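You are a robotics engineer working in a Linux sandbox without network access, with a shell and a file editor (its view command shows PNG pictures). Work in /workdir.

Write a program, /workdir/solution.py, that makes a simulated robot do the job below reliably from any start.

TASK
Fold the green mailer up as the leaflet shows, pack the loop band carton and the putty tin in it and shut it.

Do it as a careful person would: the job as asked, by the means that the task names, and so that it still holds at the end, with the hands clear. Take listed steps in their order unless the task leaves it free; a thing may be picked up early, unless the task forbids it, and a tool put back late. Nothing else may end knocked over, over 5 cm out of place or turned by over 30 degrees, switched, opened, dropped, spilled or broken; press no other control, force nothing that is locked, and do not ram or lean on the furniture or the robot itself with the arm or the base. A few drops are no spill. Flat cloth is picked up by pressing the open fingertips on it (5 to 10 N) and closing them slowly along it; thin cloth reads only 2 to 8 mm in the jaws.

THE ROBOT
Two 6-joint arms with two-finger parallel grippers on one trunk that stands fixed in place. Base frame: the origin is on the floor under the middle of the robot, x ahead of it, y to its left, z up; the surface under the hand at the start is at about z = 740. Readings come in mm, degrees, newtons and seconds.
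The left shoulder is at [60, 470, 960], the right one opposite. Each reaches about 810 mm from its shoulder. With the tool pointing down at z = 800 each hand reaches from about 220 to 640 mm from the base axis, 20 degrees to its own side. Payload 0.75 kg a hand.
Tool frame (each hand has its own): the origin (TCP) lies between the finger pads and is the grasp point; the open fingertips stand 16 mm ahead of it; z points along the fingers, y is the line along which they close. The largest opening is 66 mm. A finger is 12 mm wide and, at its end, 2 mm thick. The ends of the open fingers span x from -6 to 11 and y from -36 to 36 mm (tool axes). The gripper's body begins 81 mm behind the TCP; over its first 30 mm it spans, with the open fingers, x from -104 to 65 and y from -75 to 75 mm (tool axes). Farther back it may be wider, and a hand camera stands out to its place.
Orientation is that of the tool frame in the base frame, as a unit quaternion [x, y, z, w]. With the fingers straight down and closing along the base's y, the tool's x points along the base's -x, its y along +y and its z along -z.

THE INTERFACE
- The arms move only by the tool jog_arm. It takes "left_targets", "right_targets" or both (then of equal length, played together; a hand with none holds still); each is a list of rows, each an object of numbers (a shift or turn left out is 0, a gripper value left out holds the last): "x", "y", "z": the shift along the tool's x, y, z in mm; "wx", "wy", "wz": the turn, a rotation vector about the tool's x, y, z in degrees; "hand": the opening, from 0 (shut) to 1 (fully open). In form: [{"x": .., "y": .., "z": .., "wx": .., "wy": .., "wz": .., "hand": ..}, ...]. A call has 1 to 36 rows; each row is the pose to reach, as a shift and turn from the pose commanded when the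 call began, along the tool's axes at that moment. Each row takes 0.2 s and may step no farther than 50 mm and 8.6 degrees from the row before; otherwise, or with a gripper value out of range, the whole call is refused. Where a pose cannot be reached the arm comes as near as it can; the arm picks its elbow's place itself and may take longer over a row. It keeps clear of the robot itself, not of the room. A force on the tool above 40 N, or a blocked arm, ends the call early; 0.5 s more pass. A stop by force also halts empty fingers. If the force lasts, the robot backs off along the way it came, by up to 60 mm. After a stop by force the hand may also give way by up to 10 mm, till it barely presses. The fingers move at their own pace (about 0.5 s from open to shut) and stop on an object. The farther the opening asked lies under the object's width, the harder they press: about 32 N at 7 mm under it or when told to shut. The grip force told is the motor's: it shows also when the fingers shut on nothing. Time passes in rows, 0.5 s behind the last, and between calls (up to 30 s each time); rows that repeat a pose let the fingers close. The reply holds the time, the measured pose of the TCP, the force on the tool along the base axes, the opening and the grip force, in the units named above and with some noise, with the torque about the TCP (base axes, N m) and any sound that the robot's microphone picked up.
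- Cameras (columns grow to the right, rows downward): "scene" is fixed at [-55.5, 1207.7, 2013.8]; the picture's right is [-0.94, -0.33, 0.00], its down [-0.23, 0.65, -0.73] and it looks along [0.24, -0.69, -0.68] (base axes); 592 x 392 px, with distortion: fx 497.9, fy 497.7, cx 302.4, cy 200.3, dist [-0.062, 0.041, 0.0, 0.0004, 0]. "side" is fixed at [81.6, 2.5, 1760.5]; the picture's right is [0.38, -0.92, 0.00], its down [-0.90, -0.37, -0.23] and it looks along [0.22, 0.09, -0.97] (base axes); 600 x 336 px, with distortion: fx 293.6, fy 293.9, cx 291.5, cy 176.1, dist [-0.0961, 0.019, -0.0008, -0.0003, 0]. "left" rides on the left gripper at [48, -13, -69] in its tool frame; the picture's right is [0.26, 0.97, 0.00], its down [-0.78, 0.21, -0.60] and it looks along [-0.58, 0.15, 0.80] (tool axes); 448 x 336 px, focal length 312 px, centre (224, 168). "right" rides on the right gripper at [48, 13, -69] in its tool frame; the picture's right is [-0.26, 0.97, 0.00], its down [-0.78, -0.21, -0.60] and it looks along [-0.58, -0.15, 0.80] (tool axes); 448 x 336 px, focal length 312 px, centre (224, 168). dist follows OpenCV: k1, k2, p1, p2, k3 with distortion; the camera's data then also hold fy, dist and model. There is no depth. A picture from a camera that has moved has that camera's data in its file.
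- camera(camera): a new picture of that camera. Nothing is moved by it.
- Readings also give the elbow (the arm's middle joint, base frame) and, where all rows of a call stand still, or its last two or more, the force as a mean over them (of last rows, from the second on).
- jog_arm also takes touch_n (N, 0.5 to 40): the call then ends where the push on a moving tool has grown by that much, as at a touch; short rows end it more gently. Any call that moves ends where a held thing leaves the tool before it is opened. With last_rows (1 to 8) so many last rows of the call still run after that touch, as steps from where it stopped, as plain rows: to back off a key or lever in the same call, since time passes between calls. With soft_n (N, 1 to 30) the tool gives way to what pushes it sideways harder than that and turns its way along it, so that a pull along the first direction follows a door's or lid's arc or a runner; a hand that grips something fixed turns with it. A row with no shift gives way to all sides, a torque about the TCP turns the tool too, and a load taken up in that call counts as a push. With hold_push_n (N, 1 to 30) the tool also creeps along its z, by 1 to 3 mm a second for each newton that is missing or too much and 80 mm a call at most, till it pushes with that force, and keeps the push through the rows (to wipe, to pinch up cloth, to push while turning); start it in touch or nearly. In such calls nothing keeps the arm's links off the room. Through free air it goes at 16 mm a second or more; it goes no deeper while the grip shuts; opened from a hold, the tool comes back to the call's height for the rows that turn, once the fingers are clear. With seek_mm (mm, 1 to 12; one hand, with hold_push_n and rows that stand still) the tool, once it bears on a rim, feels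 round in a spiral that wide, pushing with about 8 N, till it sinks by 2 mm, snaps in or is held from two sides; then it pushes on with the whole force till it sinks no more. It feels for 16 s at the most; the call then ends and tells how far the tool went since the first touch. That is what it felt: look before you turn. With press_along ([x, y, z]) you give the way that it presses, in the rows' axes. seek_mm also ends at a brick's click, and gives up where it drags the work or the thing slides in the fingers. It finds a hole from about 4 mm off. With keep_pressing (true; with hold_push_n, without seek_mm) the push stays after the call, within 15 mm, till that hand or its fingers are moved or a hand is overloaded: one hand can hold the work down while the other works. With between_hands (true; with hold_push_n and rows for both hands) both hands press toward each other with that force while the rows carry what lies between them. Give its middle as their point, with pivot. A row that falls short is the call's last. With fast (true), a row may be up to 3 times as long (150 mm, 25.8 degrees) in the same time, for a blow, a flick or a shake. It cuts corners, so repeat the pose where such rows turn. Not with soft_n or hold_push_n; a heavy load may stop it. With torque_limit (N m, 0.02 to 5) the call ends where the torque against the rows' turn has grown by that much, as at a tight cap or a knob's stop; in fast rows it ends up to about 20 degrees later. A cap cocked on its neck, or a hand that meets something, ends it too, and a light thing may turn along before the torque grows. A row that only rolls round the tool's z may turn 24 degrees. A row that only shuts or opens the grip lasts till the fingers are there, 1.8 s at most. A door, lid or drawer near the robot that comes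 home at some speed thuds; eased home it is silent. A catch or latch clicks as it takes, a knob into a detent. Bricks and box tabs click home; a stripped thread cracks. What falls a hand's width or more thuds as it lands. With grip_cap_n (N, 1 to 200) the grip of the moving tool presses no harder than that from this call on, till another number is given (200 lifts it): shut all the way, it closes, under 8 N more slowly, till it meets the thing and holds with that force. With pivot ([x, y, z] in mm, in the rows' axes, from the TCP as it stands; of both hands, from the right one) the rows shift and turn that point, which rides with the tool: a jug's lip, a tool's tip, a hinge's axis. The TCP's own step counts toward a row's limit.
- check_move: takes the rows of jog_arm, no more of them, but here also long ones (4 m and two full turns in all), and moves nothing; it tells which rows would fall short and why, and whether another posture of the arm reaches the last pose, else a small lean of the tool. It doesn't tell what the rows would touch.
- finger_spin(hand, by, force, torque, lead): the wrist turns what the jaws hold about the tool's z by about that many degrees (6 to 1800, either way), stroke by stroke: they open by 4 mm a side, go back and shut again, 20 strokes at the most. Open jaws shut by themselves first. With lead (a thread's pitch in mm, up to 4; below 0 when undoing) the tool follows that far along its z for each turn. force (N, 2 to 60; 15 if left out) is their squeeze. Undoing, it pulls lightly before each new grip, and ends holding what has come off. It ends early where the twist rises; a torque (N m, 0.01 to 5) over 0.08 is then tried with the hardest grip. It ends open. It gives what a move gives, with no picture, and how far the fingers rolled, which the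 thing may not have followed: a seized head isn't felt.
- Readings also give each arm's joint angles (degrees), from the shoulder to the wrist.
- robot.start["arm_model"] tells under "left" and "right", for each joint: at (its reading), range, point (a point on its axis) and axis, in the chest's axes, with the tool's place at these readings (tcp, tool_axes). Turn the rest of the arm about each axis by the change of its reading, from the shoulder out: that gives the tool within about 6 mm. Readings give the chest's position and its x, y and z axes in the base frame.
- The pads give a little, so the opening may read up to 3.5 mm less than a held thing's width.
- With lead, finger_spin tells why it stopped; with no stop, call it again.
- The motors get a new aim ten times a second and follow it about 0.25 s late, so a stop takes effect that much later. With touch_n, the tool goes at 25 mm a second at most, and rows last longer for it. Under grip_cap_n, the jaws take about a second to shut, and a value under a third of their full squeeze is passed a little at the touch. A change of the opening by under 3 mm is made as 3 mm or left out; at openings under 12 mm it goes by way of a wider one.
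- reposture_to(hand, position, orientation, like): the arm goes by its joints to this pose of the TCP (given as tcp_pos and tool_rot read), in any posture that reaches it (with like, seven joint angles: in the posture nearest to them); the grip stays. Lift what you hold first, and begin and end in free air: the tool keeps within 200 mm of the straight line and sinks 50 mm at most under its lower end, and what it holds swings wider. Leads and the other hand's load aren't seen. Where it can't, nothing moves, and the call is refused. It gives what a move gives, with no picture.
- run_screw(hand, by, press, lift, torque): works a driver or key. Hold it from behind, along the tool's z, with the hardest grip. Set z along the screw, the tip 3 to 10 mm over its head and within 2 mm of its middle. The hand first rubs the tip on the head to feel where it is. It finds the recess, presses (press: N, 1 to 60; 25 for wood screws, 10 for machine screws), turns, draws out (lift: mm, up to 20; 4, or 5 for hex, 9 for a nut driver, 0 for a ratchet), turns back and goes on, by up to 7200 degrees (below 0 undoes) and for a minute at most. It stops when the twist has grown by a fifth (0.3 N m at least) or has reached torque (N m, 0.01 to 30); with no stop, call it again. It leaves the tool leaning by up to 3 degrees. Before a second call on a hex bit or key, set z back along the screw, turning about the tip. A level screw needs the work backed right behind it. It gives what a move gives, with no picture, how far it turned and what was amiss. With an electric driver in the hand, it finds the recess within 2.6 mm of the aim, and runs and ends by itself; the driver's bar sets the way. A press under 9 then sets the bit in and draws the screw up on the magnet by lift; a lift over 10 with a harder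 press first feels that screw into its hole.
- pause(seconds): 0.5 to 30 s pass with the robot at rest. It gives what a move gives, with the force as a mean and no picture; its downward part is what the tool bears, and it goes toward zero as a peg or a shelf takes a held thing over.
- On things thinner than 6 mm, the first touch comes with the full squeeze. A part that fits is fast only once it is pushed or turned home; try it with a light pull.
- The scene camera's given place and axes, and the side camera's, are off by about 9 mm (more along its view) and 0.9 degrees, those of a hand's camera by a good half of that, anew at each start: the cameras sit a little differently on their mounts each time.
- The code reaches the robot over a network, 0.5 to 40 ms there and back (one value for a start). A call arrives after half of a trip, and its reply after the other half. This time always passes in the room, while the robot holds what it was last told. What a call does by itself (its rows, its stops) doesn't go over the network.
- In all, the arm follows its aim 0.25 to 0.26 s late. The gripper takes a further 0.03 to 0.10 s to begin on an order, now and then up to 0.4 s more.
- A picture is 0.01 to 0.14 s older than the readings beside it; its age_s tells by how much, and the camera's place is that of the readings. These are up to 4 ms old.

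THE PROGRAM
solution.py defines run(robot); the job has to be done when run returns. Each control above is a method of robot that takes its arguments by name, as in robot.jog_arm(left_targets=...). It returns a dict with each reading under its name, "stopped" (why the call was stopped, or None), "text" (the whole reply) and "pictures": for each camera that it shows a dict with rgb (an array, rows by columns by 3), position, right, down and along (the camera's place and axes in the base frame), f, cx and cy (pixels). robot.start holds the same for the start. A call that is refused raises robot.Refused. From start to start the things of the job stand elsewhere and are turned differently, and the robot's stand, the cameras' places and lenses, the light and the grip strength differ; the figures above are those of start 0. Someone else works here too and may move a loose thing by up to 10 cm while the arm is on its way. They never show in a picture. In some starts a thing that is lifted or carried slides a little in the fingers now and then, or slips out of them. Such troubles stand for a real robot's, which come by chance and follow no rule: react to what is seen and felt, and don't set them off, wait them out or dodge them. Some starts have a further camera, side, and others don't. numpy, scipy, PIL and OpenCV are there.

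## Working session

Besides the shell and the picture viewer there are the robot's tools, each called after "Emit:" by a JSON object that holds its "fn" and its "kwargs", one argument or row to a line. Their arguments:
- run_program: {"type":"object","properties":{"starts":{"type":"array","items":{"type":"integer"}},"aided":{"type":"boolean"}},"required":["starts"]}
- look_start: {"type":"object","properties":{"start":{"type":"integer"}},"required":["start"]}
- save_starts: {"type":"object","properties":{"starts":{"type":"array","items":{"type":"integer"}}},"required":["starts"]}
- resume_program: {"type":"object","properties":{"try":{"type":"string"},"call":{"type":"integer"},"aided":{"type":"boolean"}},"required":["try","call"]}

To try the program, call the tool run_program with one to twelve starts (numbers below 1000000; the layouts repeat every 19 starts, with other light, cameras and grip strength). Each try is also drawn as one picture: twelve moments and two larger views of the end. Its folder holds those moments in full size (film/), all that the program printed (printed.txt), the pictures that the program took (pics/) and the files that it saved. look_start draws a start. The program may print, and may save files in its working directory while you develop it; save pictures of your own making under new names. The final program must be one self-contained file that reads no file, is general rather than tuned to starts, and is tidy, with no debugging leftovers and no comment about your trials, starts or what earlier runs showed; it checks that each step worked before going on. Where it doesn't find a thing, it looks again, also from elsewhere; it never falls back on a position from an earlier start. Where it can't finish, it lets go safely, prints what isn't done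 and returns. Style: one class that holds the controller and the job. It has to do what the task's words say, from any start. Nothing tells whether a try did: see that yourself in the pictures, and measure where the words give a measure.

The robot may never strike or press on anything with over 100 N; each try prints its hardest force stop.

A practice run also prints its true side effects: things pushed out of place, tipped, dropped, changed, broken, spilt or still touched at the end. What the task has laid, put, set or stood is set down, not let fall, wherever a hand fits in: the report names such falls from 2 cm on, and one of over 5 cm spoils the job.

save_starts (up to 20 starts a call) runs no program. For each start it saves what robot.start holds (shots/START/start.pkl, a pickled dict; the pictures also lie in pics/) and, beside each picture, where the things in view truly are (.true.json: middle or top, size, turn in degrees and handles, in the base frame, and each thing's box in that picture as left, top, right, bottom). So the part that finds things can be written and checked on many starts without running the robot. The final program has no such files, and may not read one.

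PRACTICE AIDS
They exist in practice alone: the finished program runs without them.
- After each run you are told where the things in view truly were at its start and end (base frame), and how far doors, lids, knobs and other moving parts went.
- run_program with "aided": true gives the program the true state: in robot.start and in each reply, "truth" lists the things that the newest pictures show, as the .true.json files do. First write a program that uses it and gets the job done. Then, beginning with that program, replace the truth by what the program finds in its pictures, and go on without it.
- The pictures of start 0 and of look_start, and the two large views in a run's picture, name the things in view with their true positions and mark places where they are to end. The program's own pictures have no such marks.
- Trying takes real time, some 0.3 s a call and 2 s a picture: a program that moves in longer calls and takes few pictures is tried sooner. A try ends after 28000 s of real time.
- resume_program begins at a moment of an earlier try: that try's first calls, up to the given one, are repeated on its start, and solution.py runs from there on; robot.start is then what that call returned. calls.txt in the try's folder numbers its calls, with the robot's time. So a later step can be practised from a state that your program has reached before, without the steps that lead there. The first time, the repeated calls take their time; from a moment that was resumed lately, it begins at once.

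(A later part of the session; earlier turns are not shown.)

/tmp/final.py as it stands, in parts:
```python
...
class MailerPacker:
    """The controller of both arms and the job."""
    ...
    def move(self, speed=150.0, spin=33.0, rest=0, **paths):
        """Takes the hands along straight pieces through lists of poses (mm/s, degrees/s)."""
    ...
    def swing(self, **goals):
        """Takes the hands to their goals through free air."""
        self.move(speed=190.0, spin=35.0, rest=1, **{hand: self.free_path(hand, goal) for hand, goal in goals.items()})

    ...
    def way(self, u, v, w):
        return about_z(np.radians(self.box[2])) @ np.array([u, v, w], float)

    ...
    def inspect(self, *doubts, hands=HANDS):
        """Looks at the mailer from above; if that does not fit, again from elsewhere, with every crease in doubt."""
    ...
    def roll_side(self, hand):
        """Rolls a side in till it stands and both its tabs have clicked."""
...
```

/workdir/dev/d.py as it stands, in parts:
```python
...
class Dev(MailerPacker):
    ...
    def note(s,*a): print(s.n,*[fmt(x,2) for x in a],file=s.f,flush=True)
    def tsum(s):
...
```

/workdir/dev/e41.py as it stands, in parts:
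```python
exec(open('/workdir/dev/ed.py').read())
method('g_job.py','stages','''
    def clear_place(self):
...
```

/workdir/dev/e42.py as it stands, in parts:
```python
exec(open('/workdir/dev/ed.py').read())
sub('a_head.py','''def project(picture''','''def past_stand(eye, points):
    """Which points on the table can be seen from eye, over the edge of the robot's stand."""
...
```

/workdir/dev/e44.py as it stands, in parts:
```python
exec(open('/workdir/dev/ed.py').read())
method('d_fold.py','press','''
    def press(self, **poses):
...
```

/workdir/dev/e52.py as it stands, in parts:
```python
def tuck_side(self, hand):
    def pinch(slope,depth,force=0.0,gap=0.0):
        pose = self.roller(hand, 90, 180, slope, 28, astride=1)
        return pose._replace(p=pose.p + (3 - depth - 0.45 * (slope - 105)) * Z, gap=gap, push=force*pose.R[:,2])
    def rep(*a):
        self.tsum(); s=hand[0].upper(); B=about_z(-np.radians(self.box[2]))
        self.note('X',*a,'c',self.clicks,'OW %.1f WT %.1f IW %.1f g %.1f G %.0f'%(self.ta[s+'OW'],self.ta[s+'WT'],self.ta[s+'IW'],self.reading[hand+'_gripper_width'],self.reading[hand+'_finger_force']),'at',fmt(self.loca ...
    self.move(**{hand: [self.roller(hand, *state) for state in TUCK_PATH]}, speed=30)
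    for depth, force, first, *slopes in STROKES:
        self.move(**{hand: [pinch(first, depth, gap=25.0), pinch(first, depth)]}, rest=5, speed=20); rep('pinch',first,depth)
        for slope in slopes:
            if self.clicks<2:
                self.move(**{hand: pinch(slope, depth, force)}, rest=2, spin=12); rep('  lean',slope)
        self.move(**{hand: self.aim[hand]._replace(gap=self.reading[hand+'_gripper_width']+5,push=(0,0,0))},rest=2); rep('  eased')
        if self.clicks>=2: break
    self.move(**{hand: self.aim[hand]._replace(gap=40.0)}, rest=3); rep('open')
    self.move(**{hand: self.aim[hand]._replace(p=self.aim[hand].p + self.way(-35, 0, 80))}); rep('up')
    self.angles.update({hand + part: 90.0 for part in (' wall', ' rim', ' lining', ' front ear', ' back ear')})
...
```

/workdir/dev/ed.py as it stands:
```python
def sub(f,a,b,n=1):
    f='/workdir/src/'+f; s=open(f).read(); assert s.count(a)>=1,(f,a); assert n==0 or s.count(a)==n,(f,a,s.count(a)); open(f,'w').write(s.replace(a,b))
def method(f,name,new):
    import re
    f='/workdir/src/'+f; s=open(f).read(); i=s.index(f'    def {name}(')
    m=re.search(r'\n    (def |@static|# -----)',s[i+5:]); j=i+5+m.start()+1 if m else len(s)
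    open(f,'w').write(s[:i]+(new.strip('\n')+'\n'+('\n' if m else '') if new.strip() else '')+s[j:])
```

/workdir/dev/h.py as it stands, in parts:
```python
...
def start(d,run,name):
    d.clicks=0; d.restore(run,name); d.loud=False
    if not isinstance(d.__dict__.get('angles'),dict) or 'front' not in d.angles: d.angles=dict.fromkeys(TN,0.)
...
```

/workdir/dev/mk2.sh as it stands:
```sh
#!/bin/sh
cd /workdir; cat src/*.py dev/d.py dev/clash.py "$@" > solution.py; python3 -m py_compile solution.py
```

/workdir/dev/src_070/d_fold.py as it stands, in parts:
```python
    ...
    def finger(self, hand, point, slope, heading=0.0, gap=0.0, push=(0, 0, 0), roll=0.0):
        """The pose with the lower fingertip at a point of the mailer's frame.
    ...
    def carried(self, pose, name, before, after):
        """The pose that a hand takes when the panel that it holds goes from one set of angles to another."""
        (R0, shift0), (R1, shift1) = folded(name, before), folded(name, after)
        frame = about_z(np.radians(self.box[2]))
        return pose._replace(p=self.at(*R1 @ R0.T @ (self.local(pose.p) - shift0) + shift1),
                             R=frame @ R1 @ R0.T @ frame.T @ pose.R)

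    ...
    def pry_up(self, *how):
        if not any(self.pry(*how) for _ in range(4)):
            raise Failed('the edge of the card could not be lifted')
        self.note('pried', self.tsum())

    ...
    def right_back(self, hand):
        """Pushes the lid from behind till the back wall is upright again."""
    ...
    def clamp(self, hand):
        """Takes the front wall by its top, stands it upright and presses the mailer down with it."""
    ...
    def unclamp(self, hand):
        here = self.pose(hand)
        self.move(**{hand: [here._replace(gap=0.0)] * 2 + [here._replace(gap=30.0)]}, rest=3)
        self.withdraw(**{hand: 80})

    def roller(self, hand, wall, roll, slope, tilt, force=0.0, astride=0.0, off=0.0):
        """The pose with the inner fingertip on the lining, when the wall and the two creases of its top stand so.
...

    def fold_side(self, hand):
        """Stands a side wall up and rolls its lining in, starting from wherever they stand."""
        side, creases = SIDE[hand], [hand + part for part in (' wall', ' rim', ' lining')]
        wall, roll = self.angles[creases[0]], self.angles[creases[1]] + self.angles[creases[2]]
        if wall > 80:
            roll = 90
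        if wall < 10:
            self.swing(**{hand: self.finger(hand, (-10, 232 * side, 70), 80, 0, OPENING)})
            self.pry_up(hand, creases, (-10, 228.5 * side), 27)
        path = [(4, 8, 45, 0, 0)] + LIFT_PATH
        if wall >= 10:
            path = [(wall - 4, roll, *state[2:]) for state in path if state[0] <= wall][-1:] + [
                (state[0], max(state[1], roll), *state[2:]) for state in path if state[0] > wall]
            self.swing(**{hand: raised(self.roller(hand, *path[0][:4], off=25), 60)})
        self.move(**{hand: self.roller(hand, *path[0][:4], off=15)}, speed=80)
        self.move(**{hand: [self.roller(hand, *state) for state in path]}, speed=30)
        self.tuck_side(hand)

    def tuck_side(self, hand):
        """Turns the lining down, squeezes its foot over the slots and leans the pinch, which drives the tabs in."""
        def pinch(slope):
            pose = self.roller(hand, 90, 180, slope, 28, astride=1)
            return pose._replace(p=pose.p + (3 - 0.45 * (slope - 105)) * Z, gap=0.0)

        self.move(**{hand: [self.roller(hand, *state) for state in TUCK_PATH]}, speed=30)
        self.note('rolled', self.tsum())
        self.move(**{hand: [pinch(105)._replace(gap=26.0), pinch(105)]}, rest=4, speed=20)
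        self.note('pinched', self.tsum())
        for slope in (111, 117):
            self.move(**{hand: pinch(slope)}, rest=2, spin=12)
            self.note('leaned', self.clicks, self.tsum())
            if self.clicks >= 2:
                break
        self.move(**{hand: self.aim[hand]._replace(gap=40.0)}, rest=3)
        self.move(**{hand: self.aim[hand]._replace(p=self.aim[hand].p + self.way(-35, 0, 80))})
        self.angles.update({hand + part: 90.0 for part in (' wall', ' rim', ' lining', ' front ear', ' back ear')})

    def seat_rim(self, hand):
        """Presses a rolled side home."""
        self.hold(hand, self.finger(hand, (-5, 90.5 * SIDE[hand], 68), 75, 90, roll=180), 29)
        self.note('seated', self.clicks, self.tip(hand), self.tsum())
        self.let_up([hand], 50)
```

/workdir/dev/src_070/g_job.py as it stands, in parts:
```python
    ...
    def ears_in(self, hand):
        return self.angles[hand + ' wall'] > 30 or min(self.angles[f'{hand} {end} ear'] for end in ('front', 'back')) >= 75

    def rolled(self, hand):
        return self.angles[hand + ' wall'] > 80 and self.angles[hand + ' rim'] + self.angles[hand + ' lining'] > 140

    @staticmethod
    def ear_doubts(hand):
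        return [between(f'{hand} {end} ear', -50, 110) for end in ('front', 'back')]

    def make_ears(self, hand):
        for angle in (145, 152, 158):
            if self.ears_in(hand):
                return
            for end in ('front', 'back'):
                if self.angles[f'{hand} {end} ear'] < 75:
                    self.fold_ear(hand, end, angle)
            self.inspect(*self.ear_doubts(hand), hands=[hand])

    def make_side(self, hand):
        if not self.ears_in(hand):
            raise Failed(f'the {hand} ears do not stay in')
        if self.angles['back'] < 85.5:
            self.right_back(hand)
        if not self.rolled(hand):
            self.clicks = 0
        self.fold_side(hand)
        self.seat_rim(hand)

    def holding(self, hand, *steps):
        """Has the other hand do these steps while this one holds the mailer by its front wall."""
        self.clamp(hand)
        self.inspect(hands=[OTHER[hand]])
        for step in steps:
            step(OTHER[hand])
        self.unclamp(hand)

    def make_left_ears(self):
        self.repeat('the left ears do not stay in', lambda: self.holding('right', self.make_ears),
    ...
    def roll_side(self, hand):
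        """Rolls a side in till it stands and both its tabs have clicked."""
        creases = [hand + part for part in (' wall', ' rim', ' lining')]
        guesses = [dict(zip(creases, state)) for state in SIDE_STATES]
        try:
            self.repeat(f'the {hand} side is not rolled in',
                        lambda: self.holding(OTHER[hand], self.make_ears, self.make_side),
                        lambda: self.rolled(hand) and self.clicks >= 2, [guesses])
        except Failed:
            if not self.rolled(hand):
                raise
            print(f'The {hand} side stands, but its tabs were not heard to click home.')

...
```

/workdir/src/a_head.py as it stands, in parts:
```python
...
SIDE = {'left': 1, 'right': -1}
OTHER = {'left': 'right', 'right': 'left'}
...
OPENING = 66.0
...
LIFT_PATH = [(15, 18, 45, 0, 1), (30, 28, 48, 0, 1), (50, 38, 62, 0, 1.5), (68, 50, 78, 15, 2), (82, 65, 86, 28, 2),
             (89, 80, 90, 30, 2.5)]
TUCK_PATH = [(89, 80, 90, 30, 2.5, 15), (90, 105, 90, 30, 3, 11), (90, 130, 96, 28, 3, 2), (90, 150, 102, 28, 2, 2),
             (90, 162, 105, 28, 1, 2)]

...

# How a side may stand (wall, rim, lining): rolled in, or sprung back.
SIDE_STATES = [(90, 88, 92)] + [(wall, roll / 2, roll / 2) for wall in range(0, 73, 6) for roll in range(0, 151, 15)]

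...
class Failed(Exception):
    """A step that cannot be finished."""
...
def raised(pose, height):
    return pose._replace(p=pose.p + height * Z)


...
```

Emit:
{"fn": "resume_program", "kwargs": {
  "try": "072_start130",
  "call": 226,
  "aided": true
}}

```text
start 130: the program ran to its end; ended at 576 s after 39 calls; force stops 0; side effects: none; picture: runs/075_start130/film.png
truly, at the start (base frame, mm): green mailer middle [311.0, -11.0, 741.0], turned -88.0 degrees; loop band carton middle [234.0, 358.0, 749.0], turned -5.0 degrees; green mailer inside top [315.0, -11.0, 743.0], turned -88.0 degrees; putty tin middle [430.0, -255.0, 749.0], turned 87.0 degrees; green mailer right wall top middle [315.0, -176.0, 741.0], turned to 0.0 degrees (shut 90.0, open 0.0); green mailer right inner wall middle [316.0, -210.0, 741.0], turned to 0.0 degrees (shut 90.0, open 0.0); green mailer right back ear middle [406.0, -131.0, 741.0], turned to 0.0 degrees (shut 90.0, open 0.0); green mailer right outer wall middle [314.0, -141.0, 741.0], turned to 0.0 degrees (shut 90.0, open 0.0); green mailer left outer wall middle [307.0, 119.0, 741.0], turned to 0.0 degrees (shut 90.0, open 0.0); green mailer left wall top middle [306.0, 154.0, 741.0], turned to 0.0 degrees (shut 90.0, open 0.0); green mailer left inner wall middle [305.0, 188.0, 741.0], turned to 0.0 degrees (shut 90.0, open 0.0); green mailer right lid wing middle [499.0, -116.0, 741.0], turned to 0.0 degrees (shut 90.0, open 0.0); green mailer left back ear middle [399.0, 114.0, 741.0], turned to 0.0 degrees (shut 90.0, open 0.0); green mailer right front ear middle [222.0, -136.0, 741.0], turned to -0.0 degrees (shut 90.0, open 0.0); green mailer left front ear middle [216.0, 109.0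, 741.0], turned to -0.0 degrees (shut 90.0, open 0.0); green mailer back wall middle [404.0, -8.0, 741.0], turned to -0.0 degrees (shut 90.0, open 0.0)
truly, at the end (base frame, mm): green mailer middle [399.0, -4.0, 741.0], turned -91.0 degrees; loop band carton middle [234.0, 358.0, 749.0], turned -5.0 degrees; green mailer inside top [403.0, -4.0, 743.0], turned -91.0 degrees; putty tin middle [583.0, -266.0, 749.0], turned 87.0 degrees; green mailer left wall top middle [401.0, 91.0, 804.0], turned to 90.6 degrees (shut 90.0, open 0.0); green mailer left lid wing middle [466.0, 105.0, 865.0], turned to -3.7 degrees (shut 90.0, open 0.0); green mailer right wall top middle [397.0, -99.0, 805.0], turned to 88.9 degrees (shut 90.0, open 0.0); green mailer left inner wall middle [401.0, 87.0, 773.0], turned to 88.7 degrees (shut 90.0, open 0.0); green mailer left outer wall middle [401.0, 94.0, 773.0], turned to 89.6 degrees (shut 90.0, open 0.0); green mailer left front ear middle [367.0, 92.0, 772.0], turned to 89.5 degrees (shut 90.0, open 0.0); green mailer lid middle [462.0, -6.0, 864.0], turned to 0.2 degrees (shut 90.0, open 0.0); green mailer left back ear middle [435.0, 90.0, 772.0], turned to 89.5 degrees (shut 90.0, open 0.0); green mailer right outer wall middle [397.0, -103.0, 773.0], turned to 89.6 degrees (shut 90.0, open 0.0); green mailer right inner wall middle [397.0, -95.0, 774.0], turned to 90.5 degrees (shut 90.0, open 0.0); green mailer right lid wing middle [459.0, -116.0, 865.0], turned to 0.8 degrees (shut 90.0, open 0.0); green mailer tuck flap middle [462.0, -6.0, 952.0], turned to 0.1 degrees (shut 90.0, open 0.0)
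truly, parts that move: green mailer right wall top turns from 90 (shut) to 0 (open) degrees: 0 at the start, 0 to 89.3 on the way, 88.9 at the end; green mailer right inner wall turns from 90 (shut) to 0 (open) degrees: 0 at the start, 0 to 90.5 on the way, 90.5 at the end; green mailer right back ear turns from 90 (shut) to 0 (open) degrees: 0 at the start, 0 to 0 on the way, 0 at the end; green mailer right outer wall turns from 90 (shut) to 0 (open) degrees: 0 at the start, 0 to 89.6 on the way, 89.6 at the end; green mailer left outer wall turns from 90 (shut) to 0 (open) degrees: 0 at the start, 0 to 90.4 on the way, 89.6 at the end; green mailer left wall top turns from 90 (shut) to 0 (open) degrees: 0 at the start, 0 to 98.2 on the way, 90.6 at the end; green mailer left inner wall turns from 90 (shut) to 0 (open) degrees: 0 at the start, 0 to 108.8 on the way, 88.7 at the end; green mailer right lid wing turns from 90 (shut) to 0 (open) degrees: 0 at the start, 0 to 0.9 on the way, 0.8 at the end
```

```bash
cd /workdir; r=$(ls -d runs/* | tail -1); grep -E " X |seated|Error|Failed" $r/log.txt | cut -c1-170
```

```text
249 X pinch 102 8 c 0 OW 90.4 WT 71.3 IW 108.8 g 12.2 G 31 at -1,94,28 F 1,-3,3
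250 X   lean 108 c 0 OW 90.4 WT 73.5 IW 106.6 g 17.9 G 33 at -1,97,26 F -17,13,26
251 X   lean 114 c 0 OW 90.4 WT 74.6 IW 105.6 g 23.5 G 32 at -0,99,26 F -13,10,23
252 X   eased c 0 OW 90.4 WT 79.1 IW 101.2 g 30.1 G 12 at -1,104,15 F -3,7,4
255 X pinch 97 8 c 0 OW 90.4 WT 77.0 IW 103.3 g 9.0 G 34 at -1,96,18 F 7,-13,0
256 X   lean 103 c 2 OW 90.4 WT 79.9 IW 100.5 g 13.1 G 33 at 1,96,16 F -11,5,17
257 X   eased c 2 OW 90.4 WT 80.8 IW 99.6 g 16.3 G 6 at -2,101,11 F 1,-2,-1
258 X open c 2 OW 89.6 WT 80.4 IW 98.9 g 40.5 G 0 at -3,101,11 F -2,4,-1
259 X up c 2 OW 89.6 WT 80.4 IW 98.9 g 40.5 G 0 at -35,101,95 F 7,-12,-5
262 seated 2 -2.56,92.08,66.03 @397,-5,742 y-1 t0 FW:88.3 LBE:89.5 LFE:89.5 LIW:89.3 LLW:-3.7 LOW:89.6 LWT:90.3 RFE:89.5 RIW:90.5 ROW:89.6 RWT:88.9
```

```bash
cd /workdir; sed -i "s/^STROKES=.*/STROKES=[(8,0,102,108,114),(8,8,97,103,108,114),(8,8,97,103,108,114)]/; s/'at',fmt(self.local(self.pose(hand).p)),/'at',fmt(self.local(self.pose(hand).p)),'aim',fmt(self.local(self.aim[hand].p)),/" dev/e52.py; sh dev/mk2.sh dev/h.py dev/e52.py; grep -n "SNAP" runs/072_start235/log.txt runs/068_start49/log.txt runs/068_start45/log.txt
```

```text
runs/072_start235/log.txt:4:39 SNAP cal
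runs/072_start235/log.txt:22:86 SNAP aside
runs/072_start235/log.txt:32:136 SNAP back
runs/072_start235/log.txt:43:183 SNAP front
runs/072_start235/log.txt:50:210 SNAP ears
runs/072_start235/log.txt:69:264 SNAP right
runs/072_start235/log.txt:81:300 SNAP left
runs/068_start49/log.txt:4:39 SNAP cal
runs/068_start49/log.txt:20:80 SNAP aside
runs/068_start49/log.txt:32:139 SNAP back
runs/068_start49/log.txt:44:183 SNAP front
runs/068_start49/log.txt:51:210 SNAP ears
runs/068_start49/log.txt:69:263 SNAP right
runs/068_start49/log.txt:81:300 SNAP left
runs/068_start49/log.txt:100:349 SNAP packed
runs/068_start49/log.txt:120:391 SNAP shut
runs/068_start49/log.txt:121:392 SNAP end
runs/068_start45/log.txt:4:39 SNAP cal
runs/068_start45/log.txt:20:82 SNAP aside
runs/068_start45/log.txt:30:132 SNAP back
runs/068_start45/log.txt:41:173 SNAP front
runs/068_start45/log.txt:48:200 SNAP ears
runs/068_start45/log.txt:67:255 SNAP right
runs/068_start45/log.txt:79:293 SNAP left
runs/068_start45/log.txt:97:340 SNAP packed
runs/068_start45/log.txt:117:382 SNAP shut
runs/068_start45/log.txt:118:383 SNAP end
```

Emit:
{"fn": "resume_program", "kwargs": {
  "try": "072_start130",
  "call": 226,
  "aided": true
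}}

```text
start 130: the program ran to its end; ended at 578 s after 40 calls; force stops 0; side effects: none; picture: runs/076_start130/film.png
truly, at the start (base frame, mm): green mailer middle [311.0, -11.0, 741.0], turned -88.0 degrees; loop band carton middle [234.0, 358.0, 749.0], turned -5.0 degrees; green mailer inside top [315.0, -11.0, 743.0], turned -88.0 degrees; putty tin middle [430.0, -255.0, 749.0], turned 87.0 degrees; green mailer right wall top middle [315.0, -176.0, 741.0], turned to 0.0 degrees (shut 90.0, open 0.0); green mailer right inner wall middle [316.0, -210.0, 741.0], turned to 0.0 degrees (shut 90.0, open 0.0); green mailer right back ear middle [406.0, -131.0, 741.0], turned to 0.0 degrees (shut 90.0, open 0.0); green mailer right outer wall middle [314.0, -141.0, 741.0], turned to 0.0 degrees (shut 90.0, open 0.0); green mailer left outer wall middle [307.0, 119.0, 741.0], turned to 0.0 degrees (shut 90.0, open 0.0); green mailer left wall top middle [306.0, 154.0, 741.0], turned to 0.0 degrees (shut 90.0, open 0.0); green mailer left inner wall middle [305.0, 188.0, 741.0], turned to 0.0 degrees (shut 90.0, open 0.0); green mailer right lid wing middle [499.0, -116.0, 741.0], turned to 0.0 degrees (shut 90.0, open 0.0); green mailer left back ear middle [399.0, 114.0, 741.0], turned to 0.0 degrees (shut 90.0, open 0.0); green mailer right front ear middle [222.0, -136.0, 741.0], turned to -0.0 degrees (shut 90.0, open 0.0); green mailer left front ear middle [216.0, 109.0, 741.0], turned to -0.0 degrees (shut 90.0, open 0.0); green mailer back wall middle [404.0, -8.0, 741.0], turned to -0.0 degrees (shut 90.0, open 0.0)
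truly, at the end (base frame, mm): green mailer middle [400.0, -7.0, 741.0], turned -92.0 degrees; loop band carton middle [234.0, 358.0, 749.0], turned -5.0 degrees; green mailer inside top [404.0, -8.0, 743.0], turned -92.0 degrees; putty tin middle [583.0, -266.0, 749.0], turned 87.0 degrees; green mailer left wall top middle [403.0, 88.0, 805.0], turned to 90.0 degrees (shut 90.0, open 0.0); green mailer left lid wing middle [468.0, 101.0, 865.0], turned to -3.7 degrees (shut 90.0, open 0.0); green mailer right wall top middle [396.0, -103.0, 805.0], turned to 89.0 degrees (shut 90.0, open 0.0); green mailer left inner wall middle [403.0, 84.0, 774.0], turned to 89.4 degrees (shut 90.0, open 0.0); green mailer left outer wall middle [403.0, 91.0, 773.0], turned to 89.6 degrees (shut 90.0, open 0.0); green mailer left front ear middle [368.0, 89.0, 772.0], turned to 89.5 degrees (shut 90.0, open 0.0); green mailer left back ear middle [437.0, 87.0, 772.0], turned to 89.5 degrees (shut 90.0, open 0.0); green mailer lid middle [463.0, -10.0, 864.0], turned to 0.1 degrees (shut 90.0, open 0.0); green mailer right outer wall middle [396.0, -106.0, 773.0], turned to 89.6 degrees (shut 90.0, open 0.0); green mailer right inner wall middle [397.0, -99.0, 774.0], turned to 90.3 degrees (shut 90.0, open 0.0); green mailer right lid wing middle [458.0, -120.0, 865.0], turned to 0.8 degrees (shut 90.0, open 0.0); green mailer tuck flap middle [463.0, -10.0, 952.0], turned to 0.1 degrees (shut 90.0, open 0.0)
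truly, parts that move: green mailer right wall top turns from 90 (shut) to 0 (open) degrees: 0 at the start, 0 to 89.3 on the way, 89 at the end; green mailer right inner wall turns from 90 (shut) to 0 (open) degrees: 0 at the start, 0 to 90.3 on the way, 90.3 at the end; green mailer right back ear turns from 90 (shut) to 0 (open) degrees: 0 at the start, 0 to 0 on the way, 0 at the end; green mailer right outer wall turns from 90 (shut) to 0 (open) degrees: 0 at the start, 0 to 89.6 on the way, 89.6 at the end; green mailer left outer wall turns from 90 (shut) to 0 (open) degrees: 0 at the start, 0 to 90.4 on the way, 89.6 at the end; green mailer left wall top turns from 90 (shut) to 0 (open) degrees: 0 at the start, 0 to 94 on the way, 90 at the end; green mailer left inner wall turns from 90 (shut) to 0 (open) degrees: 0 at the start, 0 to 111.4 on the way, 89.4 at the end; green mailer right lid wing turns from 90 (shut) to 0 (open) degrees: 0 at the start, 0 to 0.9 on the way, 0.8 at the end
```

```bash
cd /workdir; r=$(ls -d runs/* | tail -1); grep -E " X |seated|Error|Failed" $r/log.txt | cut -c1-170
```

```text
248 X pinch 102 8 c 0 OW 90.4 WT 68.6 IW 111.4 g 12.2 G 32 at -2,94,27 aim -1,101,15 F -3,5,3
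249 X   lean 108 c 0 OW 90.4 WT 70.5 IW 109.5 g 17.7 G 33 at -1,97,26 aim -2,103,14 F -10,16,14
250 X   lean 114 c 0 OW 90.4 WT 71.2 IW 108.9 g 23.7 G 33 at -1,99,25 aim -3,105,14 F -8,15,14
251 X   eased c 0 OW 90.4 WT 72.1 IW 108.0 g 29.7 G 9 at -4,102,17 aim -3,105,14 F -2,3,5
254 X pinch 97 8 c 0 OW 90.3 WT 72.4 IW 107.8 g 8.7 G 32 at -1,95,18 aim -1,99,17 F 6,-11,-1
255 X   lean 103 c 0 OW 90.4 WT 75.7 IW 104.5 g 12.4 G 33 at -0,96,19 aim -1,101,15 F -11,10,9
256 X   lean 108 c 0 OW 90.4 WT 78.8 IW 101.5 g 17.7 G 34 at -1,98,18 aim -2,103,14 F -9,12,11
257 X   lean 114 c 2 OW 90.4 WT 79.5 IW 100.8 g 23.9 G 33 at -2,100,17 aim -3,105,14 F -10,12,12
258 X   eased c 2 OW 90.4 WT 79.8 IW 100.6 g 30.1 G 7 at -4,103,14 aim -3,105,14 F -8,14,4
259 X open c 2 OW 89.6 WT 79.2 IW 100.0 g 40.0 G 0 at -4,103,14 aim -3,105,14 F -2,4,4
260 X up c 2 OW 89.7 WT 78.9 IW 100.3 g 40.0 G 0 at -34,103,96 aim -38,105,94 F 8,-13,-5
263 seated 2 -5.46,91.32,66.11 @397,-7,742 y-1 t0 FW:88.5 LBE:89.5 LFE:89.5 LIW:89.9 LLW:-3.7 LOW:89.5 LWT:89.5 RFE:89.5 RIW:90.3 ROW:89.6 RWT:89
```

```bash
cd /workdir; python3 - <<'EOF'
s=open('dev/e52.py').read()
s=s.replace("""speed=30)
    for depth""","""speed=30); rep('rolled')
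    for depth""")
s=s.replace("""self.move(**{hand: [pinch(first, depth, gap=25.0), pinch(first, depth)]}, rest=5, speed=20); rep('pinch',first,depth)""",
"""self.move(**{hand: pinch(first, depth, gap=25.0)}, rest=2, speed=20); rep('ready')
        self.move(**{hand: pinch(first, depth)}, rest=5, speed=20); rep('pinch',first,depth)""")
s=s.replace("STROKES=[(8,0,102,108,114),","STROKES=[(8,8,97,103,108,114),")
open('dev/e52.py','w').write(s)
EOF
sh dev/mk2.sh dev/h.py dev/e52.py
```

```text
(no output)
```

Emit:
{"fn": "resume_program", "kwargs": {
  "try": "072_start130",
  "call": 226,
  "aided": true
}}

```text
start 130: the program ran to its end; ended at 567 s after 33 calls; force stops 0; side effects: none; picture: runs/077_start130/film.png
truly, at the start (base frame, mm): green mailer middle [311.0, -11.0, 741.0], turned -88.0 degrees; loop band carton middle [234.0, 358.0, 749.0], turned -5.0 degrees; green mailer inside top [315.0, -11.0, 743.0], turned -88.0 degrees; putty tin middle [430.0, -255.0, 749.0], turned 87.0 degrees; green mailer right wall top middle [315.0, -176.0, 741.0], turned to 0.0 degrees (shut 90.0, open 0.0); green mailer right inner wall middle [316.0, -210.0, 741.0], turned to 0.0 degrees (shut 90.0, open 0.0); green mailer right back ear middle [406.0, -131.0, 741.0], turned to 0.0 degrees (shut 90.0, open 0.0); green mailer right outer wall middle [314.0, -141.0, 741.0], turned to 0.0 degrees (shut 90.0, open 0.0); green mailer left outer wall middle [307.0, 119.0, 741.0], turned to 0.0 degrees (shut 90.0, open 0.0); green mailer left wall top middle [306.0, 154.0, 741.0], turned to 0.0 degrees (shut 90.0, open 0.0); green mailer left inner wall middle [305.0, 188.0, 741.0], turned to 0.0 degrees (shut 90.0, open 0.0); green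 mailer right lid wing middle [499.0, -116.0, 741.0], turned to 0.0 degrees (shut 90.0, open 0.0); green mailer left back ear middle [399.0, 114.0, 741.0], turned to 0.0 degrees (shut 90.0, open 0.0); green mailer right front ear middle [222.0, -136.0, 741.0], turned to -0.0 degrees (shut 90.0, open 0.0); green mailer left front ear middle [216.0, 109.0, 741.0], turned to -0.0 degrees (shut 90.0, open 0.0); green mailer back wall middle [404.0, -8.0, 741.0], turned to -0.0 degrees (shut 90.0, open 0.0)
truly, at the end (base frame, mm): green mailer middle [396.0, -5.0, 741.0], turned -90.0 degrees; loop band carton middle [234.0, 358.0, 749.0], turned -5.0 degrees; green mailer inside top [400.0, -5.0, 743.0], turned -90.0 degrees; putty tin middle [583.0, -266.0, 749.0], turned 87.0 degrees; green mailer left wall top middle [397.0, 90.0, 805.0], turned to 89.8 degrees (shut 90.0, open 0.0); green mailer left lid wing middle [462.0, 105.0, 865.0], turned to -3.7 degrees (shut 90.0, open 0.0); green mailer right wall top middle [395.0, -100.0, 805.0], turned to 88.9 degrees (shut 90.0, open 0.0); green mailer left inner wall middle [397.0, 86.0, 774.0], turned to 89.6 degrees (shut 90.0, open 0.0); green mailer left outer wall middle [397.0, 93.0, 773.0], turned to 89.6 degrees (shut 90.0, open 0.0); green mailer left front ear middle [362.0, 90.0, 772.0], turned to 89.5 degrees (shut 90.0, open 0.0); green mailer left back ear middle [431.0, 90.0, 772.0], turned to 89.5 degrees (shut 90.0, open 0.0); green mailer lid middle [459.0, -6.0, 864.0], turned to 0.1 degrees (shut 90.0, open 0.0); green mailer right outer wall middle [395.0, -104.0, 773.0], turned to 89.6 degrees (shut 90.0, open 0.0); green mailer right inner wall middle [396.0, -97.0, 774.0], turned to 90.5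 degrees (shut 90.0, open 0.0); green mailer right lid wing middle [458.0, -116.0, 865.0], turned to 0.8 degrees (shut 90.0, open 0.0); green mailer tuck flap middle [460.0, -6.0, 952.0], turned to 0.1 degrees (shut 90.0, open 0.0)
truly, parts that move: green mailer right wall top turns from 90 (shut) to 0 (open) degrees: 0 at the start, 0 to 89.3 on the way, 88.9 at the end; green mailer right inner wall turns from 90 (shut) to 0 (open) degrees: 0 at the start, 0 to 90.5 on the way, 90.5 at the end; green mailer right back ear turns from 90 (shut) to 0 (open) degrees: 0 at the start, 0 to 0 on the way, 0 at the end; green mailer right outer wall turns from 90 (shut) to 0 (open) degrees: 0 at the start, 0 to 89.6 on the way, 89.6 at the end; green mailer left outer wall turns from 90 (shut) to 0 (open) degrees: 0 at the start, 0 to 90.4 on the way, 89.6 at the end; green mailer left wall top turns from 90 (shut) to 0 (open) degrees: 0 at the start, 0 to 96.5 on the way, 89.8 at the end; green mailer left inner wall turns from 90 (shut) to 0 (open) degrees: 0 at the start, 0 to 109.7 on the way, 89.6 at the end; green mailer right lid wing turns from 90 (shut) to 0 (open) degrees: 0 at the start, 0 to 0.9 on the way, 0.8 at the end
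```

```bash
cd /workdir; r=$(ls -d runs/* | tail -1); grep -E " X |seated|Error|Failed" $r/log.txt | cut -c1-170
```

```text
247 X rolled c 0 OW 89.1 WT 96.5 IW 65.0 g 39.3 G 1 at -3,93,27 aim -2,94,24 F -6,9,4
248 X ready c 0 OW 89.0 WT 83.7 IW 83.1 g 25.1 G 0 at -2,91,22 aim -1,99,17 F 6,-14,-4
249 X pinch 97 8 c 0 OW 90.3 WT 70.4 IW 109.7 g 9.0 G 33 at -0,94,23 aim -1,99,17 F 1,-3,-0
250 X   lean 103 c 2 OW 90.4 WT 79.6 IW 100.7 g 13.6 G 33 at -1,96,22 aim -1,101,15 F -11,12,15
251 X   eased c 2 OW 89.7 WT 80.2 IW 100.1 g 18.6 G 1 at -3,99,15 aim -1,101,15 F -4,6,2
252 X open c 2 OW 89.6 WT 79.9 IW 99.3 g 39.6 G 0 at -2,99,15 aim -1,101,15 F 0,-1,2
253 X up c 2 OW 89.6 WT 79.9 IW 99.3 g 39.6 G 0 at -36,99,97 aim -36,101,95 F 8,-11,-6
256 seated 2 -2.80,92.27,65.93 @397,-5,741 y-1 t0 FW:87.3 LBE:89.5 LFE:89.5 LIW:90.2 LLW:-3.7 LOW:89.5 LWT:89.1 RFE:89.5 RIW:90.5 ROW:89.5 RWT:88.9
```

```bash
cd /workdir; cat dev/ed.py; cat > /tmp/e.py <<'EOF'
exec(open('dev/ed.py').read())
method('d_fold.py','fold_side','''    def lift_side(self, hand):
        """Gets a finger under a side's lining, lifts it till the wall stands and begins to turn it in."""
        side, creases = SIDE[hand], [hand + part for part in SIDE_PARTS]
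        wall, roll = self.angles[creases[0]], self.angles[creases[1]] + self.angles[creases[2]]
        if wall < 10:
            self.swing(**{hand: self.finger(hand, (-10, 232 * side, 70), 80, 0, OPENING)})
            self.pry_up(hand, creases, (-10, 228.5 * side), 27)
        path = [(4, 8, 45, 0, 0)] + LIFT_PATH
        if wall >= 10:
            path = [(wall - 4, roll, *state[2:]) for state in path if state[0] <= wall][-1:] + [
                (state[0], max(state[1], roll), *state[2:]) for state in path if state[0] > wall]
            self.swing(**{hand: raised(self.roller(hand, *path[0][:4], off=25), 60)})
        self.move(**{hand: self.roller(hand, *path[0][:4], off=15)}, speed=80)
        self.move(**{hand: [self.roller(hand, *state) for state in path]}, speed=30)
        self.move(**{hand: self.roller(hand, *LIFT_PATH[-1], astride=15)}, speed=30)

    def catch_side(self, hand):
        """Takes a side that has sprung back between the fingers and stands its wall up again."""
        name, upright = hand + ' wall', self.roller(hand, 90, 102, 84, 30, astride=4)
        path = [self.carried(upright, name, {name: 90}, {name: wall})
                for wall in np.linspace(np.clip(self.angles[name] - 12, 33, 60), 90, 6)]
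        self.swing(**{hand: path[0]._replace(p=path[0].p - 60 * path[0].R[:, 2])})
        self.move(**{hand: path}, speed=35)
        self.note('caught', self.tsum())
''')
method('d_fold.py','tuck_side','''    def tuck_side(self, hand):
        """Turns the lining down, squeezes its foot over the slots and leans the pinch, which drives the tabs in."""
        def pinch(slope, gap=0.0, force=0.0):
            pose = self.roller(hand, 90, 180, slope, 28, astride=1)
            return pose._replace(p=pose.p - (5 + 0.45 * (slope - 105)) * Z, gap=gap, push=force * pose.R[:, 2])

        self.move(**{hand: [self.roller(hand, *state) for state in TUCK_PATH]}, speed=30)
        self.note('rolled', self.tsum())
        for _ in range(3):
            self.move(**{hand: pinch(97, 25.0)}, rest=2, speed=20)
            self.move(**{hand: pinch(97)}, rest=5)
            self.note('pinched', self.tsum())
            for slope in (103, 108, 114):
                if self.clicks < 2:
                    self.move(**{hand: pinch(slope, force=8)}, rest=2, spin=12)
                    self.note('leaned', self.clicks, self.tsum(), 'F', np.linalg.norm(self.reading[hand + '_ft_force']))
            loose = self.reading[hand + '_gripper_width'] + 5
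            self.move(**{hand: self.aim[hand]._replace(gap=loose, push=(0, 0, 0))}, rest=2)
            if self.clicks >= 2:
                break
        self.move(**{hand: self.aim[hand]._replace(gap=40.0)}, rest=3)
        self.move(**{hand: self.aim[hand]._replace(p=self.aim[hand].p + self.way(-35, 0, 85))})
        self.angles.update({hand + part: 90.0 for part in (*SIDE_PARTS, ' front ear', ' back ear')})
''')
sub('a_head.py','''TUCK_PATH = [(89, 80, 90, 30, 2.5, 15), (90, 105, 90, 30, 3, 11), (90, 130, 96, 28, 3, 2), (90, 150, 102, 28, 2, 2),
             (90, 162, 105, 28, 1, 2)]''','''TUCK_PATH = [(90, 105, 90, 30, 3, 11), (90, 130, 96, 28, 3, 2), (90, 150, 102, 28, 2, 2), (90, 162, 105, 28, 1, 2)]''',1)
sub('a_head.py','''# How a side may stand (wall, rim, lining): rolled in, or sprung back.
''','''# How a side may stand: rolled in, or sprung back.
SIDE_PARTS = (' wall', ' rim', ' lining')
''',1)
method('g_job.py','make_side','''    def make_side(self, hand):
        if not self.ears_in(hand):
            raise Failed(f'the {hand} ears do not stay in')
        if self.angles['back'] < 85.5:
            self.right_back(hand)
        if not self.rolled(hand):
            self.clicks = 0
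        if sum(self.angles[hand + part] for part in SIDE_PARTS) > 110:
            self.catch_side(hand)
        else:
            self.lift_side(hand)
        self.tuck_side(hand)
        self.seat_rim(hand)
''')
method('g_job.py','holding','''    def holding(self, hand, *steps):
        """Has the other hand do these steps while this one holds the mailer by its front wall."""
        worker = OTHER[hand]
        self.clamp(hand)
        self.inspect(*self.side_doubts(worker) if self.angles[worker + ' wall'] > 10 else [], hands=[worker])
        for step in steps:
            step(worker)
        self.unclamp(hand)
''')
sub('g_job.py','''    def make_ears(self, hand):''','''    @staticmethod
    def side_doubts(hand):
        return [[{hand + part: angle for part, angle in zip(SIDE_PARTS, state)} for state in SIDE_STATES]]

    def make_ears(self, hand):''',1)
sub('g_job.py','''        creases = [hand + part for part in (' wall', ' rim', ' lining')]
        guesses = [dict(zip(creases, state)) for state in SIDE_STATES]
''','',1)
sub('g_job.py','self.clicks >= 2, [guesses])','self.clicks >= 2, self.side_doubts(hand))',1)
EOF
python3 /tmp/e.py; diff -r src dev/src_070 | head -150
```

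```text
def sub(f,a,b,n=1):
    f='/workdir/src/'+f; s=open(f).read(); assert s.count(a)>=1,(f,a); assert n==0 or s.count(a)==n,(f,a,s.count(a)); open(f,'w').write(s.replace(a,b))
def method(f,name,new):
    import re
    f='/workdir/src/'+f; s=open(f).read(); i=s.index(f'    def {name}(')
    m=re.search(r'\n    (def |@static|# -----)',s[i+5:]); j=i+5+m.start()+1 if m else len(s)
    open(f,'w').write(s[:i]+(new.strip('\n')+'\n'+('\n' if m else '') if new.strip() else '')+s[j:])
diff -r src/a_head.py dev/src_070/a_head.py
104c104,105
< TUCK_PATH = [(90, 105, 90, 30, 3, 11), (90, 130, 96, 28, 3, 2), (90, 150, 102, 28, 2, 2), (90, 162, 105, 28, 1, 2)]
---
> TUCK_PATH = [(89, 80, 90, 30, 2.5, 15), (90, 105, 90, 30, 3, 11), (90, 130, 96, 28, 3, 2), (90, 150, 102, 28, 2, 2),
>              (90, 162, 105, 28, 1, 2)]
109,110c110
< # How a side may stand: rolled in, or sprung back.
< SIDE_PARTS = (' wall', ' rim', ' lining')
---
> # How a side may stand (wall, rim, lining): rolled in, or sprung back.
diff -r src/d_fold.py dev/src_070/d_fold.py
342,344c342,344
<     def lift_side(self, hand):
<         """Gets a finger under a side's lining, lifts it till the wall stands and begins to turn it in."""
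<         side, creases = SIDE[hand], [hand + part for part in SIDE_PARTS]
---
>     def fold_side(self, hand):
>         """Stands a side wall up and rolls its lining in, starting from wherever they stand."""
>         side, creases = SIDE[hand], [hand + part for part in (' wall', ' rim', ' lining')]
345a346,347
>         if wall > 80:
>             roll = 90
356,365c358
<         self.move(**{hand: self.roller(hand, *LIFT_PATH[-1], astride=15)}, speed=30)
< 
<     def catch_side(self, hand):
<         """Takes a side that has sprung back between the fingers and stands its wall up again."""
<         name, upright = hand + ' wall', self.roller(hand, 90, 102, 84, 30, astride=4)
<         path = [self.carried(upright, name, {name: 90}, {name: wall})
<                 for wall in np.linspace(np.clip(self.angles[name] - 12, 33, 60), 90, 6)]
<         self.swing(**{hand: path[0]._replace(p=path[0].p - 60 * path[0].R[:, 2])})
<         self.move(**{hand: path}, speed=35)
<         self.note('caught', self.tsum())
---
>         self.tuck_side(hand)
369c362
<         def pinch(slope, gap=0.0, force=0.0):
---
>         def pinch(slope):
371c364
<             return pose._replace(p=pose.p - (5 + 0.45 * (slope - 105)) * Z, gap=gap, push=force * pose.R[:, 2])
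---
>             return pose._replace(p=pose.p + (3 - 0.45 * (slope - 105)) * Z, gap=0.0)
375,384c368,372
<         for _ in range(3):
<             self.move(**{hand: pinch(97, 25.0)}, rest=2, speed=20)
<             self.move(**{hand: pinch(97)}, rest=5)
<             self.note('pinched', self.tsum())
<             for slope in (103, 108, 114):
<                 if self.clicks < 2:
<                     self.move(**{hand: pinch(slope, force=8)}, rest=2, spin=12)
<                     self.note('leaned', self.clicks, self.tsum(), 'F', np.linalg.norm(self.reading[hand + '_ft_force']))
<             loose = self.reading[hand + '_gripper_width'] + 5
<             self.move(**{hand: self.aim[hand]._replace(gap=loose, push=(0, 0, 0))}, rest=2)
---
>         self.move(**{hand: [pinch(105)._replace(gap=26.0), pinch(105)]}, rest=4, speed=20)
>         self.note('pinched', self.tsum())
>         for slope in (111, 117):
>             self.move(**{hand: pinch(slope)}, rest=2, spin=12)
>             self.note('leaned', self.clicks, self.tsum())
388,389c376,377
<         self.move(**{hand: self.aim[hand]._replace(p=self.aim[hand].p + self.way(-35, 0, 85))})
<         self.angles.update({hand + part: 90.0 for part in (*SIDE_PARTS, ' front ear', ' back ear')})
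---
>         self.move(**{hand: self.aim[hand]._replace(p=self.aim[hand].p + self.way(-35, 0, 80))})
>         self.angles.update({hand + part: 90.0 for part in (' wall', ' rim', ' lining', ' front ear', ' back ear')})
diff -r src/g_job.py dev/src_070/g_job.py
60,63d59
<     @staticmethod
<     def side_doubts(hand):
<         return [[{hand + part: angle for part, angle in zip(SIDE_PARTS, state)} for state in SIDE_STATES]]
< 
80,84c76
<         if sum(self.angles[hand + part] for part in SIDE_PARTS) > 110:
<             self.catch_side(hand)
<         else:
<             self.lift_side(hand)
<         self.tuck_side(hand)
---
>         self.fold_side(hand)
89d80
<         worker = OTHER[hand]
91c82
<         self.inspect(*self.side_doubts(worker) if self.angles[worker + ' wall'] > 10 else [], hands=[worker])
---
>         self.inspect(hands=[OTHER[hand]])
93c84
<             step(worker)
---
>             step(OTHER[hand])
101a93,94
>         creases = [hand + part for part in (' wall', ' rim', ' lining')]
>         guesses = [dict(zip(creases, state)) for state in SIDE_STATES]
105c98
<                         lambda: self.rolled(hand) and self.clicks >= 2, self.side_doubts(hand))
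---
>                         lambda: self.rolled(hand) and self.clicks >= 2, [guesses])
```

```bash
cd /workdir; cat > dev/e53.py <<'EOF'
_tuck=MailerPacker.tuck_side; SEEN=set()
def tuck_side(self, hand):
    if hand in SEEN: return _tuck(self,hand)
    SEEN.add(hand)
    self.move(**{hand: [self.roller(hand, *state) for state in TUCK_PATH]}, speed=30)
    if hand=='left':
        pose = self.roller(hand, 90, 180, 105, 28, astride=1)
        self.move(**{hand: [pose._replace(p=pose.p+3*Z,gap=26.),pose._replace(p=pose.p+3*Z,gap=0.)]},rest=4,speed=20)
    self.move(**{hand: self.aim[hand]._replace(gap=40.0)}, rest=3)
    self.move(**{hand: self.aim[hand]._replace(p=self.aim[hand].p + self.way(-35, 0, 85))})
    self.note('ABORTED',self.tsum())
    self.angles.update({hand + part: 90.0 for part in (*SIDE_PARTS, ' front ear', ' back ear')})
MailerPacker.tuck_side=tuck_side
def main(d):
    d.hide=('BW',); start(d,RUN,'ears')
    d.roll_side('right'); d.roll_side('left')
RUN='072_start235'
EOF
sh dev/mk2.sh dev/h.py dev/e53.py
```

```text
(no output)
```

Emit:
{"fn": "resume_program", "kwargs": {
  "try": "072_start235",
  "call": 210,
  "aided": true
}}

```text
start 235: the program ran to its end; ended at 645 s after 106 calls; force stops 0; side effects: none; picture: runs/078_start235/film.png
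truly, at the start (base frame, mm): green mailer middle [256.0, 30.0, 741.0], turned -66.0 degrees; loop band carton middle [318.0, 348.0, 749.0], turned 154.0 degrees; green mailer inside top [260.0, 31.0, 743.0], turned -66.0 degrees; putty tin middle [349.0, -255.0, 749.0], turned 149.0 degrees; green mailer right outer wall middle [310.0, -89.0, 741.0], turned to 0.0 degrees (shut 90.0, open 0.0); green mailer right wall top middle [324.0, -121.0, 741.0], turned to 0.0 degrees (shut 90.0, open 0.0); green mailer right front ear middle [223.0, -120.0, 741.0], turned to -0.0 degrees (shut 90.0, open 0.0); green mailer left lid wing middle [380.0, 207.0, 741.0], turned to 0.0 degrees (shut 90.0, open 0.0); green mailer right inner wall middle [338.0, -152.0, 741.0], turned to 0.0 degrees (shut 90.0, open 0.0); green mailer left back ear middle [289.0, 179.0, 741.0], turned to 0.0 degrees (shut 90.0, open 0.0); green mailer right back ear middle [390.0, -44.0, 741.0], turned to 0.0 degrees (shut 90.0, open 0.0); green mailer front wall middle [172.0, -8.0, 741.0], turned to 0.0 degrees (shut 90.0, open 0.0); green mailer lid middle [424.0, 106.0, 741.0], turned to -0.0 degrees (shut 90.0, open 0.0); green mailer back wall middle [341.0, 68.0, 741.0], turned to -0.0 degrees (shut 90.0, open 0.0); green mailer tuck flap middle [504.0, 142.0, 741.0], turned to -0.0 degrees (shut 90.0, open 0.0); green mailer left outer wall middle [203.0, 148.0, 741.0], turned to 0.0 degrees (shut 90.0, open 0.0)
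truly, at the end (base frame, mm): green mailer middle [394.0, -4.0, 741.0], turned -91.0 degrees; loop band carton middle [284.0, 421.0, 749.0], turned -180.0 degrees; green mailer inside top [398.0, -4.0, 743.0], turned -91.0 degrees; putty tin middle [580.0, -267.0, 749.0], turned 119.0 degrees; green mailer right inner wall middle [391.0, -144.0, 808.0], turned to 33.2 degrees (shut 90.0, open 0.0); green mailer right front ear middle [356.0, -104.0, 773.0], turned to 79.2 degrees (shut 90.0, open 0.0); green mailer left front ear middle [360.0, 94.0, 773.0], turned to 84.5 degrees (shut 90.0, open 0.0); green mailer right wall top middle [391.0, -157.0, 777.0], turned to 52.3 degrees (shut 90.0, open 0.0); green mailer right lid wing middle [460.0, -116.0, 865.0], turned to 0.9 degrees (shut 90.0, open 0.0); green mailer left lid wing middle [467.0, 105.0, 865.0], turned to -3.4 degrees (shut 90.0, open 0.0); green mailer right outer wall middle [391.0, -130.0, 758.0], turned to 30.5 degrees (shut 90.0, open 0.0); green mailer front wall middle [331.0, -3.0, 773.0], turned to 86.6 degrees (shut 90.0, open 0.0); green mailer left wall top middle [398.0, 160.0, 742.0], turned to -0.0 degrees (shut 90.0, open 0.0); green mailer left outer wall middle [397.0, 126.0, 742.0], turned to 0.5 degrees (shut 90.0, open 0.0); green mailer left inner wall middle [398.0, 195.0, 742.0], turned to -0.0 degrees (shut 90.0, open 0.0); green mailer right back ear middle [428.0, -101.0, 773.0], turned to 87.1 degrees (shut 90.0, open 0.0)
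truly, parts that move: green mailer right outer wall turns from 90 (shut) to 0 (open) degrees: 0 at the start, -0.1 to 90.4 on the way, 30.5 at the end; green mailer right wall top turns from 90 (shut) to 0 (open) degrees: 0 at the start, 0 to 97.5 on the way, 52.3 at the end; green mailer right front ear turns from 90 (shut) to 0 (open) degrees: -0 at the start, -61.9 to 141.1 on the way, 79.2 at the end; green mailer left lid wing turns from 90 (shut) to 0 (open) degrees: 0 at the start, -27.9 to 44.4 on the way, -3.4 at the end; green mailer right inner wall turns from 90 (shut) to 0 (open) degrees: 0 at the start, 0 to 63.7 on the way, 33.2 at the end; green mailer left back ear turns from 90 (shut) to 0 (open) degrees: 0 at the start, -60.6 to 146.8 on the way, 87 at the end; green mailer right back ear turns from 90 (shut) to 0 (open) degrees: 0 at the start, -60.6 to 146.7 on the way, 87.1 at the end; green mailer front wall turns from 90 (shut) to 0 (open) degrees: 0 at the start, 0 to 155.9 on the way, 86.6 at the end
```

```bash
cd /workdir; r=$(ls -d runs/* | tail -1); cat $r/log.txt | cut -c1-230
```

```text
217 LOC 399,-3,-0 d 0.5,0.6,0.0 sh 0.85 RBE=-34(0)
221 held @392,-5,742 y-1 t0 BW:84.6 FW:87.3 LBE:87.2 LFE:84.6 RBE:-32.3 RFE:140.9
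223 detour right 0.00,-30.00,0.00 20 18.80
227 held @393,-5,742 y-1 t0 BW:83.8 FW:87.3 LBE:87.1 LFE:84.6 RBE:146.7 RFE:83.6
231 LOC 399,-3,-0 d -0.1,1.4,0.1 sh 0.83 RFE=86(84) RBE=89(87)
231 detour right 0.00,0.00,0.00 20 19.93
233 righted @393,-5,742 y-1 t0 BW:87.1 FW:87.3 LBE:87.1 LFE:84.6 LLW:-3.3 RFE:83.6
234 detour right 0.00,-30.00,0.00 20 18.80
241 chink 4.00 @394,-4,742 y0 t0 BW:87.1 FW:87.4 LBE:87.1 LFE:84.6 LLW:-3.3 RBE:87.2 RFE:83.5
244 pry 5.81 0.32,1.35,0.63 @394,-4,742 y0 t0 BW:87 FW:87.4 LBE:87.1 LFE:84.6 RBE:87.2 RFE:84.3 RIW:9.5 ROW:47.3 RWT:10.3
245 pried @394,-4,742 y0 t0 BW:87 FW:87.6 LBE:87.1 LFE:84.6 RBE:87.2 RFE:83.6 ROW:19
252 ABORTED @392,-6,742 y-1 t0 FW:86.9 LBE:87.1 LFE:84.5 RBE:87.2 RFE:84.2 RIW:33.6 ROW:49.6 RWT:53
255 seated 0 -8.74,-100.47,49.44 @391,-6,744 y-1 t2 BW:86.9 FW:90.3 LBE:87 LFE:84.5 RBE:87.2 RFE:83.3 RIW:45.5 ROW:20.9 RWT:73.6
261 LOC 398,-5,-1 d 0.5,2.0,-0.1 sh 0.84 LFE=90(84) ROW=29(28) RWT=43(52) RIW=42(33)
261 AGAIN the right side is not rolled in
268 LOC 400,-5,-1 d 1.5,2.6,-0.3 sh 0.76 LFE=90(84) ROW=30(28) RWT=44(52) RIW=43(33)
268 detour right 0.00,-30.00,0.00 20 18.10
269 TROUBLE the right hand cannot reach [398.0, -116.0, 800.0] @392,-9,742 y-2 t0 BW:86.8 FW:86.5 LBE:87 LFE:84.5 RBE:87.1 RFE:78.3 RIW:33.2 ROW:29.4 RWT:52.4
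279 LOC 399,-7,-1 d -0.2,2.1,-0.2 sh 0.83 LFE=90(84) ROW=30(30) RWT=43(52) RIW=42(33)
279 AGAIN the right side is not rolled in
287 LOC 399,-0,-1 d 0.8,2.5,-0.5 sh 0.78 LFE=90(84) ROW=30(30) RWT=44(52) RIW=42(33)
287 detour right 0.00,-30.00,0.00 20 18.80
288 TROUBLE the right hand cannot reach [399.0, -111.0, 800.0] @392,-2,742 y-1 t0 BW:86.7 FW:86.1 LBE:87 LFE:84.5 RBE:87.1 RFE:78.4 RIW:33.2 ROW:30.2 RWT:52.3
298 LOC 400,-1,-1 d 0.2,2.0,-0.4 sh 0.85 LFE=90(84) ROW=31(30) RWT=43(52) RIW=42(33)
298 AGAIN the right side is not rolled in
305 LOC 401,-0,-1 d 0.3,2.4,-0.5 sh 0.78 LFE=90(84) ROW=30(30) RWT=44(52) RIW=42(33)
305 detour right 0.00,-30.00,0.00 20 18.79
306 TROUBLE the right hand cannot reach [401.0, -111.0, 800.0] @394,-4,742 y-1 t0 BW:86.7 FW:86.8 LBE:87 LFE:84.5 RBE:87.1 RFE:79.2 RIW:33.2 ROW:30.3 RWT:52.3
316 LOC 401,-2,-1 d 0.3,1.7,-0.7 sh 0.84 ROW=31(30) RWT=44(52) RIW=42(33)
316 AGAIN the right side is not rolled in
316 ine 2007, in main
    d.roll_side('right'); d.roll_side('left')
    ~~~~~~~~~~~^^^^^^^^^
  File "solution.py", line 1790, in roll_side
    self.repeat(f'the {hand} side is not rolled in',
    ~~~~~~~~~~~^^^^^^^^^^^^^^^^^^^^^^^^^^^^^^^^^^^^^
                lambda: self.holding(OTHER[hand], self.make_ears, self.make_side),
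                ^^^^^^^^^^^^^^^^^^^^^^^^^^^^^^^^^^^^^^^^^^^^^^^^^^^^^^^^^^^^^^^^^^
                lambda: self.rolled(hand) and self.clicks >= 2, self.side_doubts(hand))
                ^^^^^^^^^^^^^^^^^^^^^^^^^^^^^^^^^^^^^^^^^^^^^^^^^^^^^^^^^^^^^^^^^^^^^^^
  File "solution.py", line 1707, in repeat
    raise Failed(what)
<run_path>.Failed: the right side is not rolled in
```

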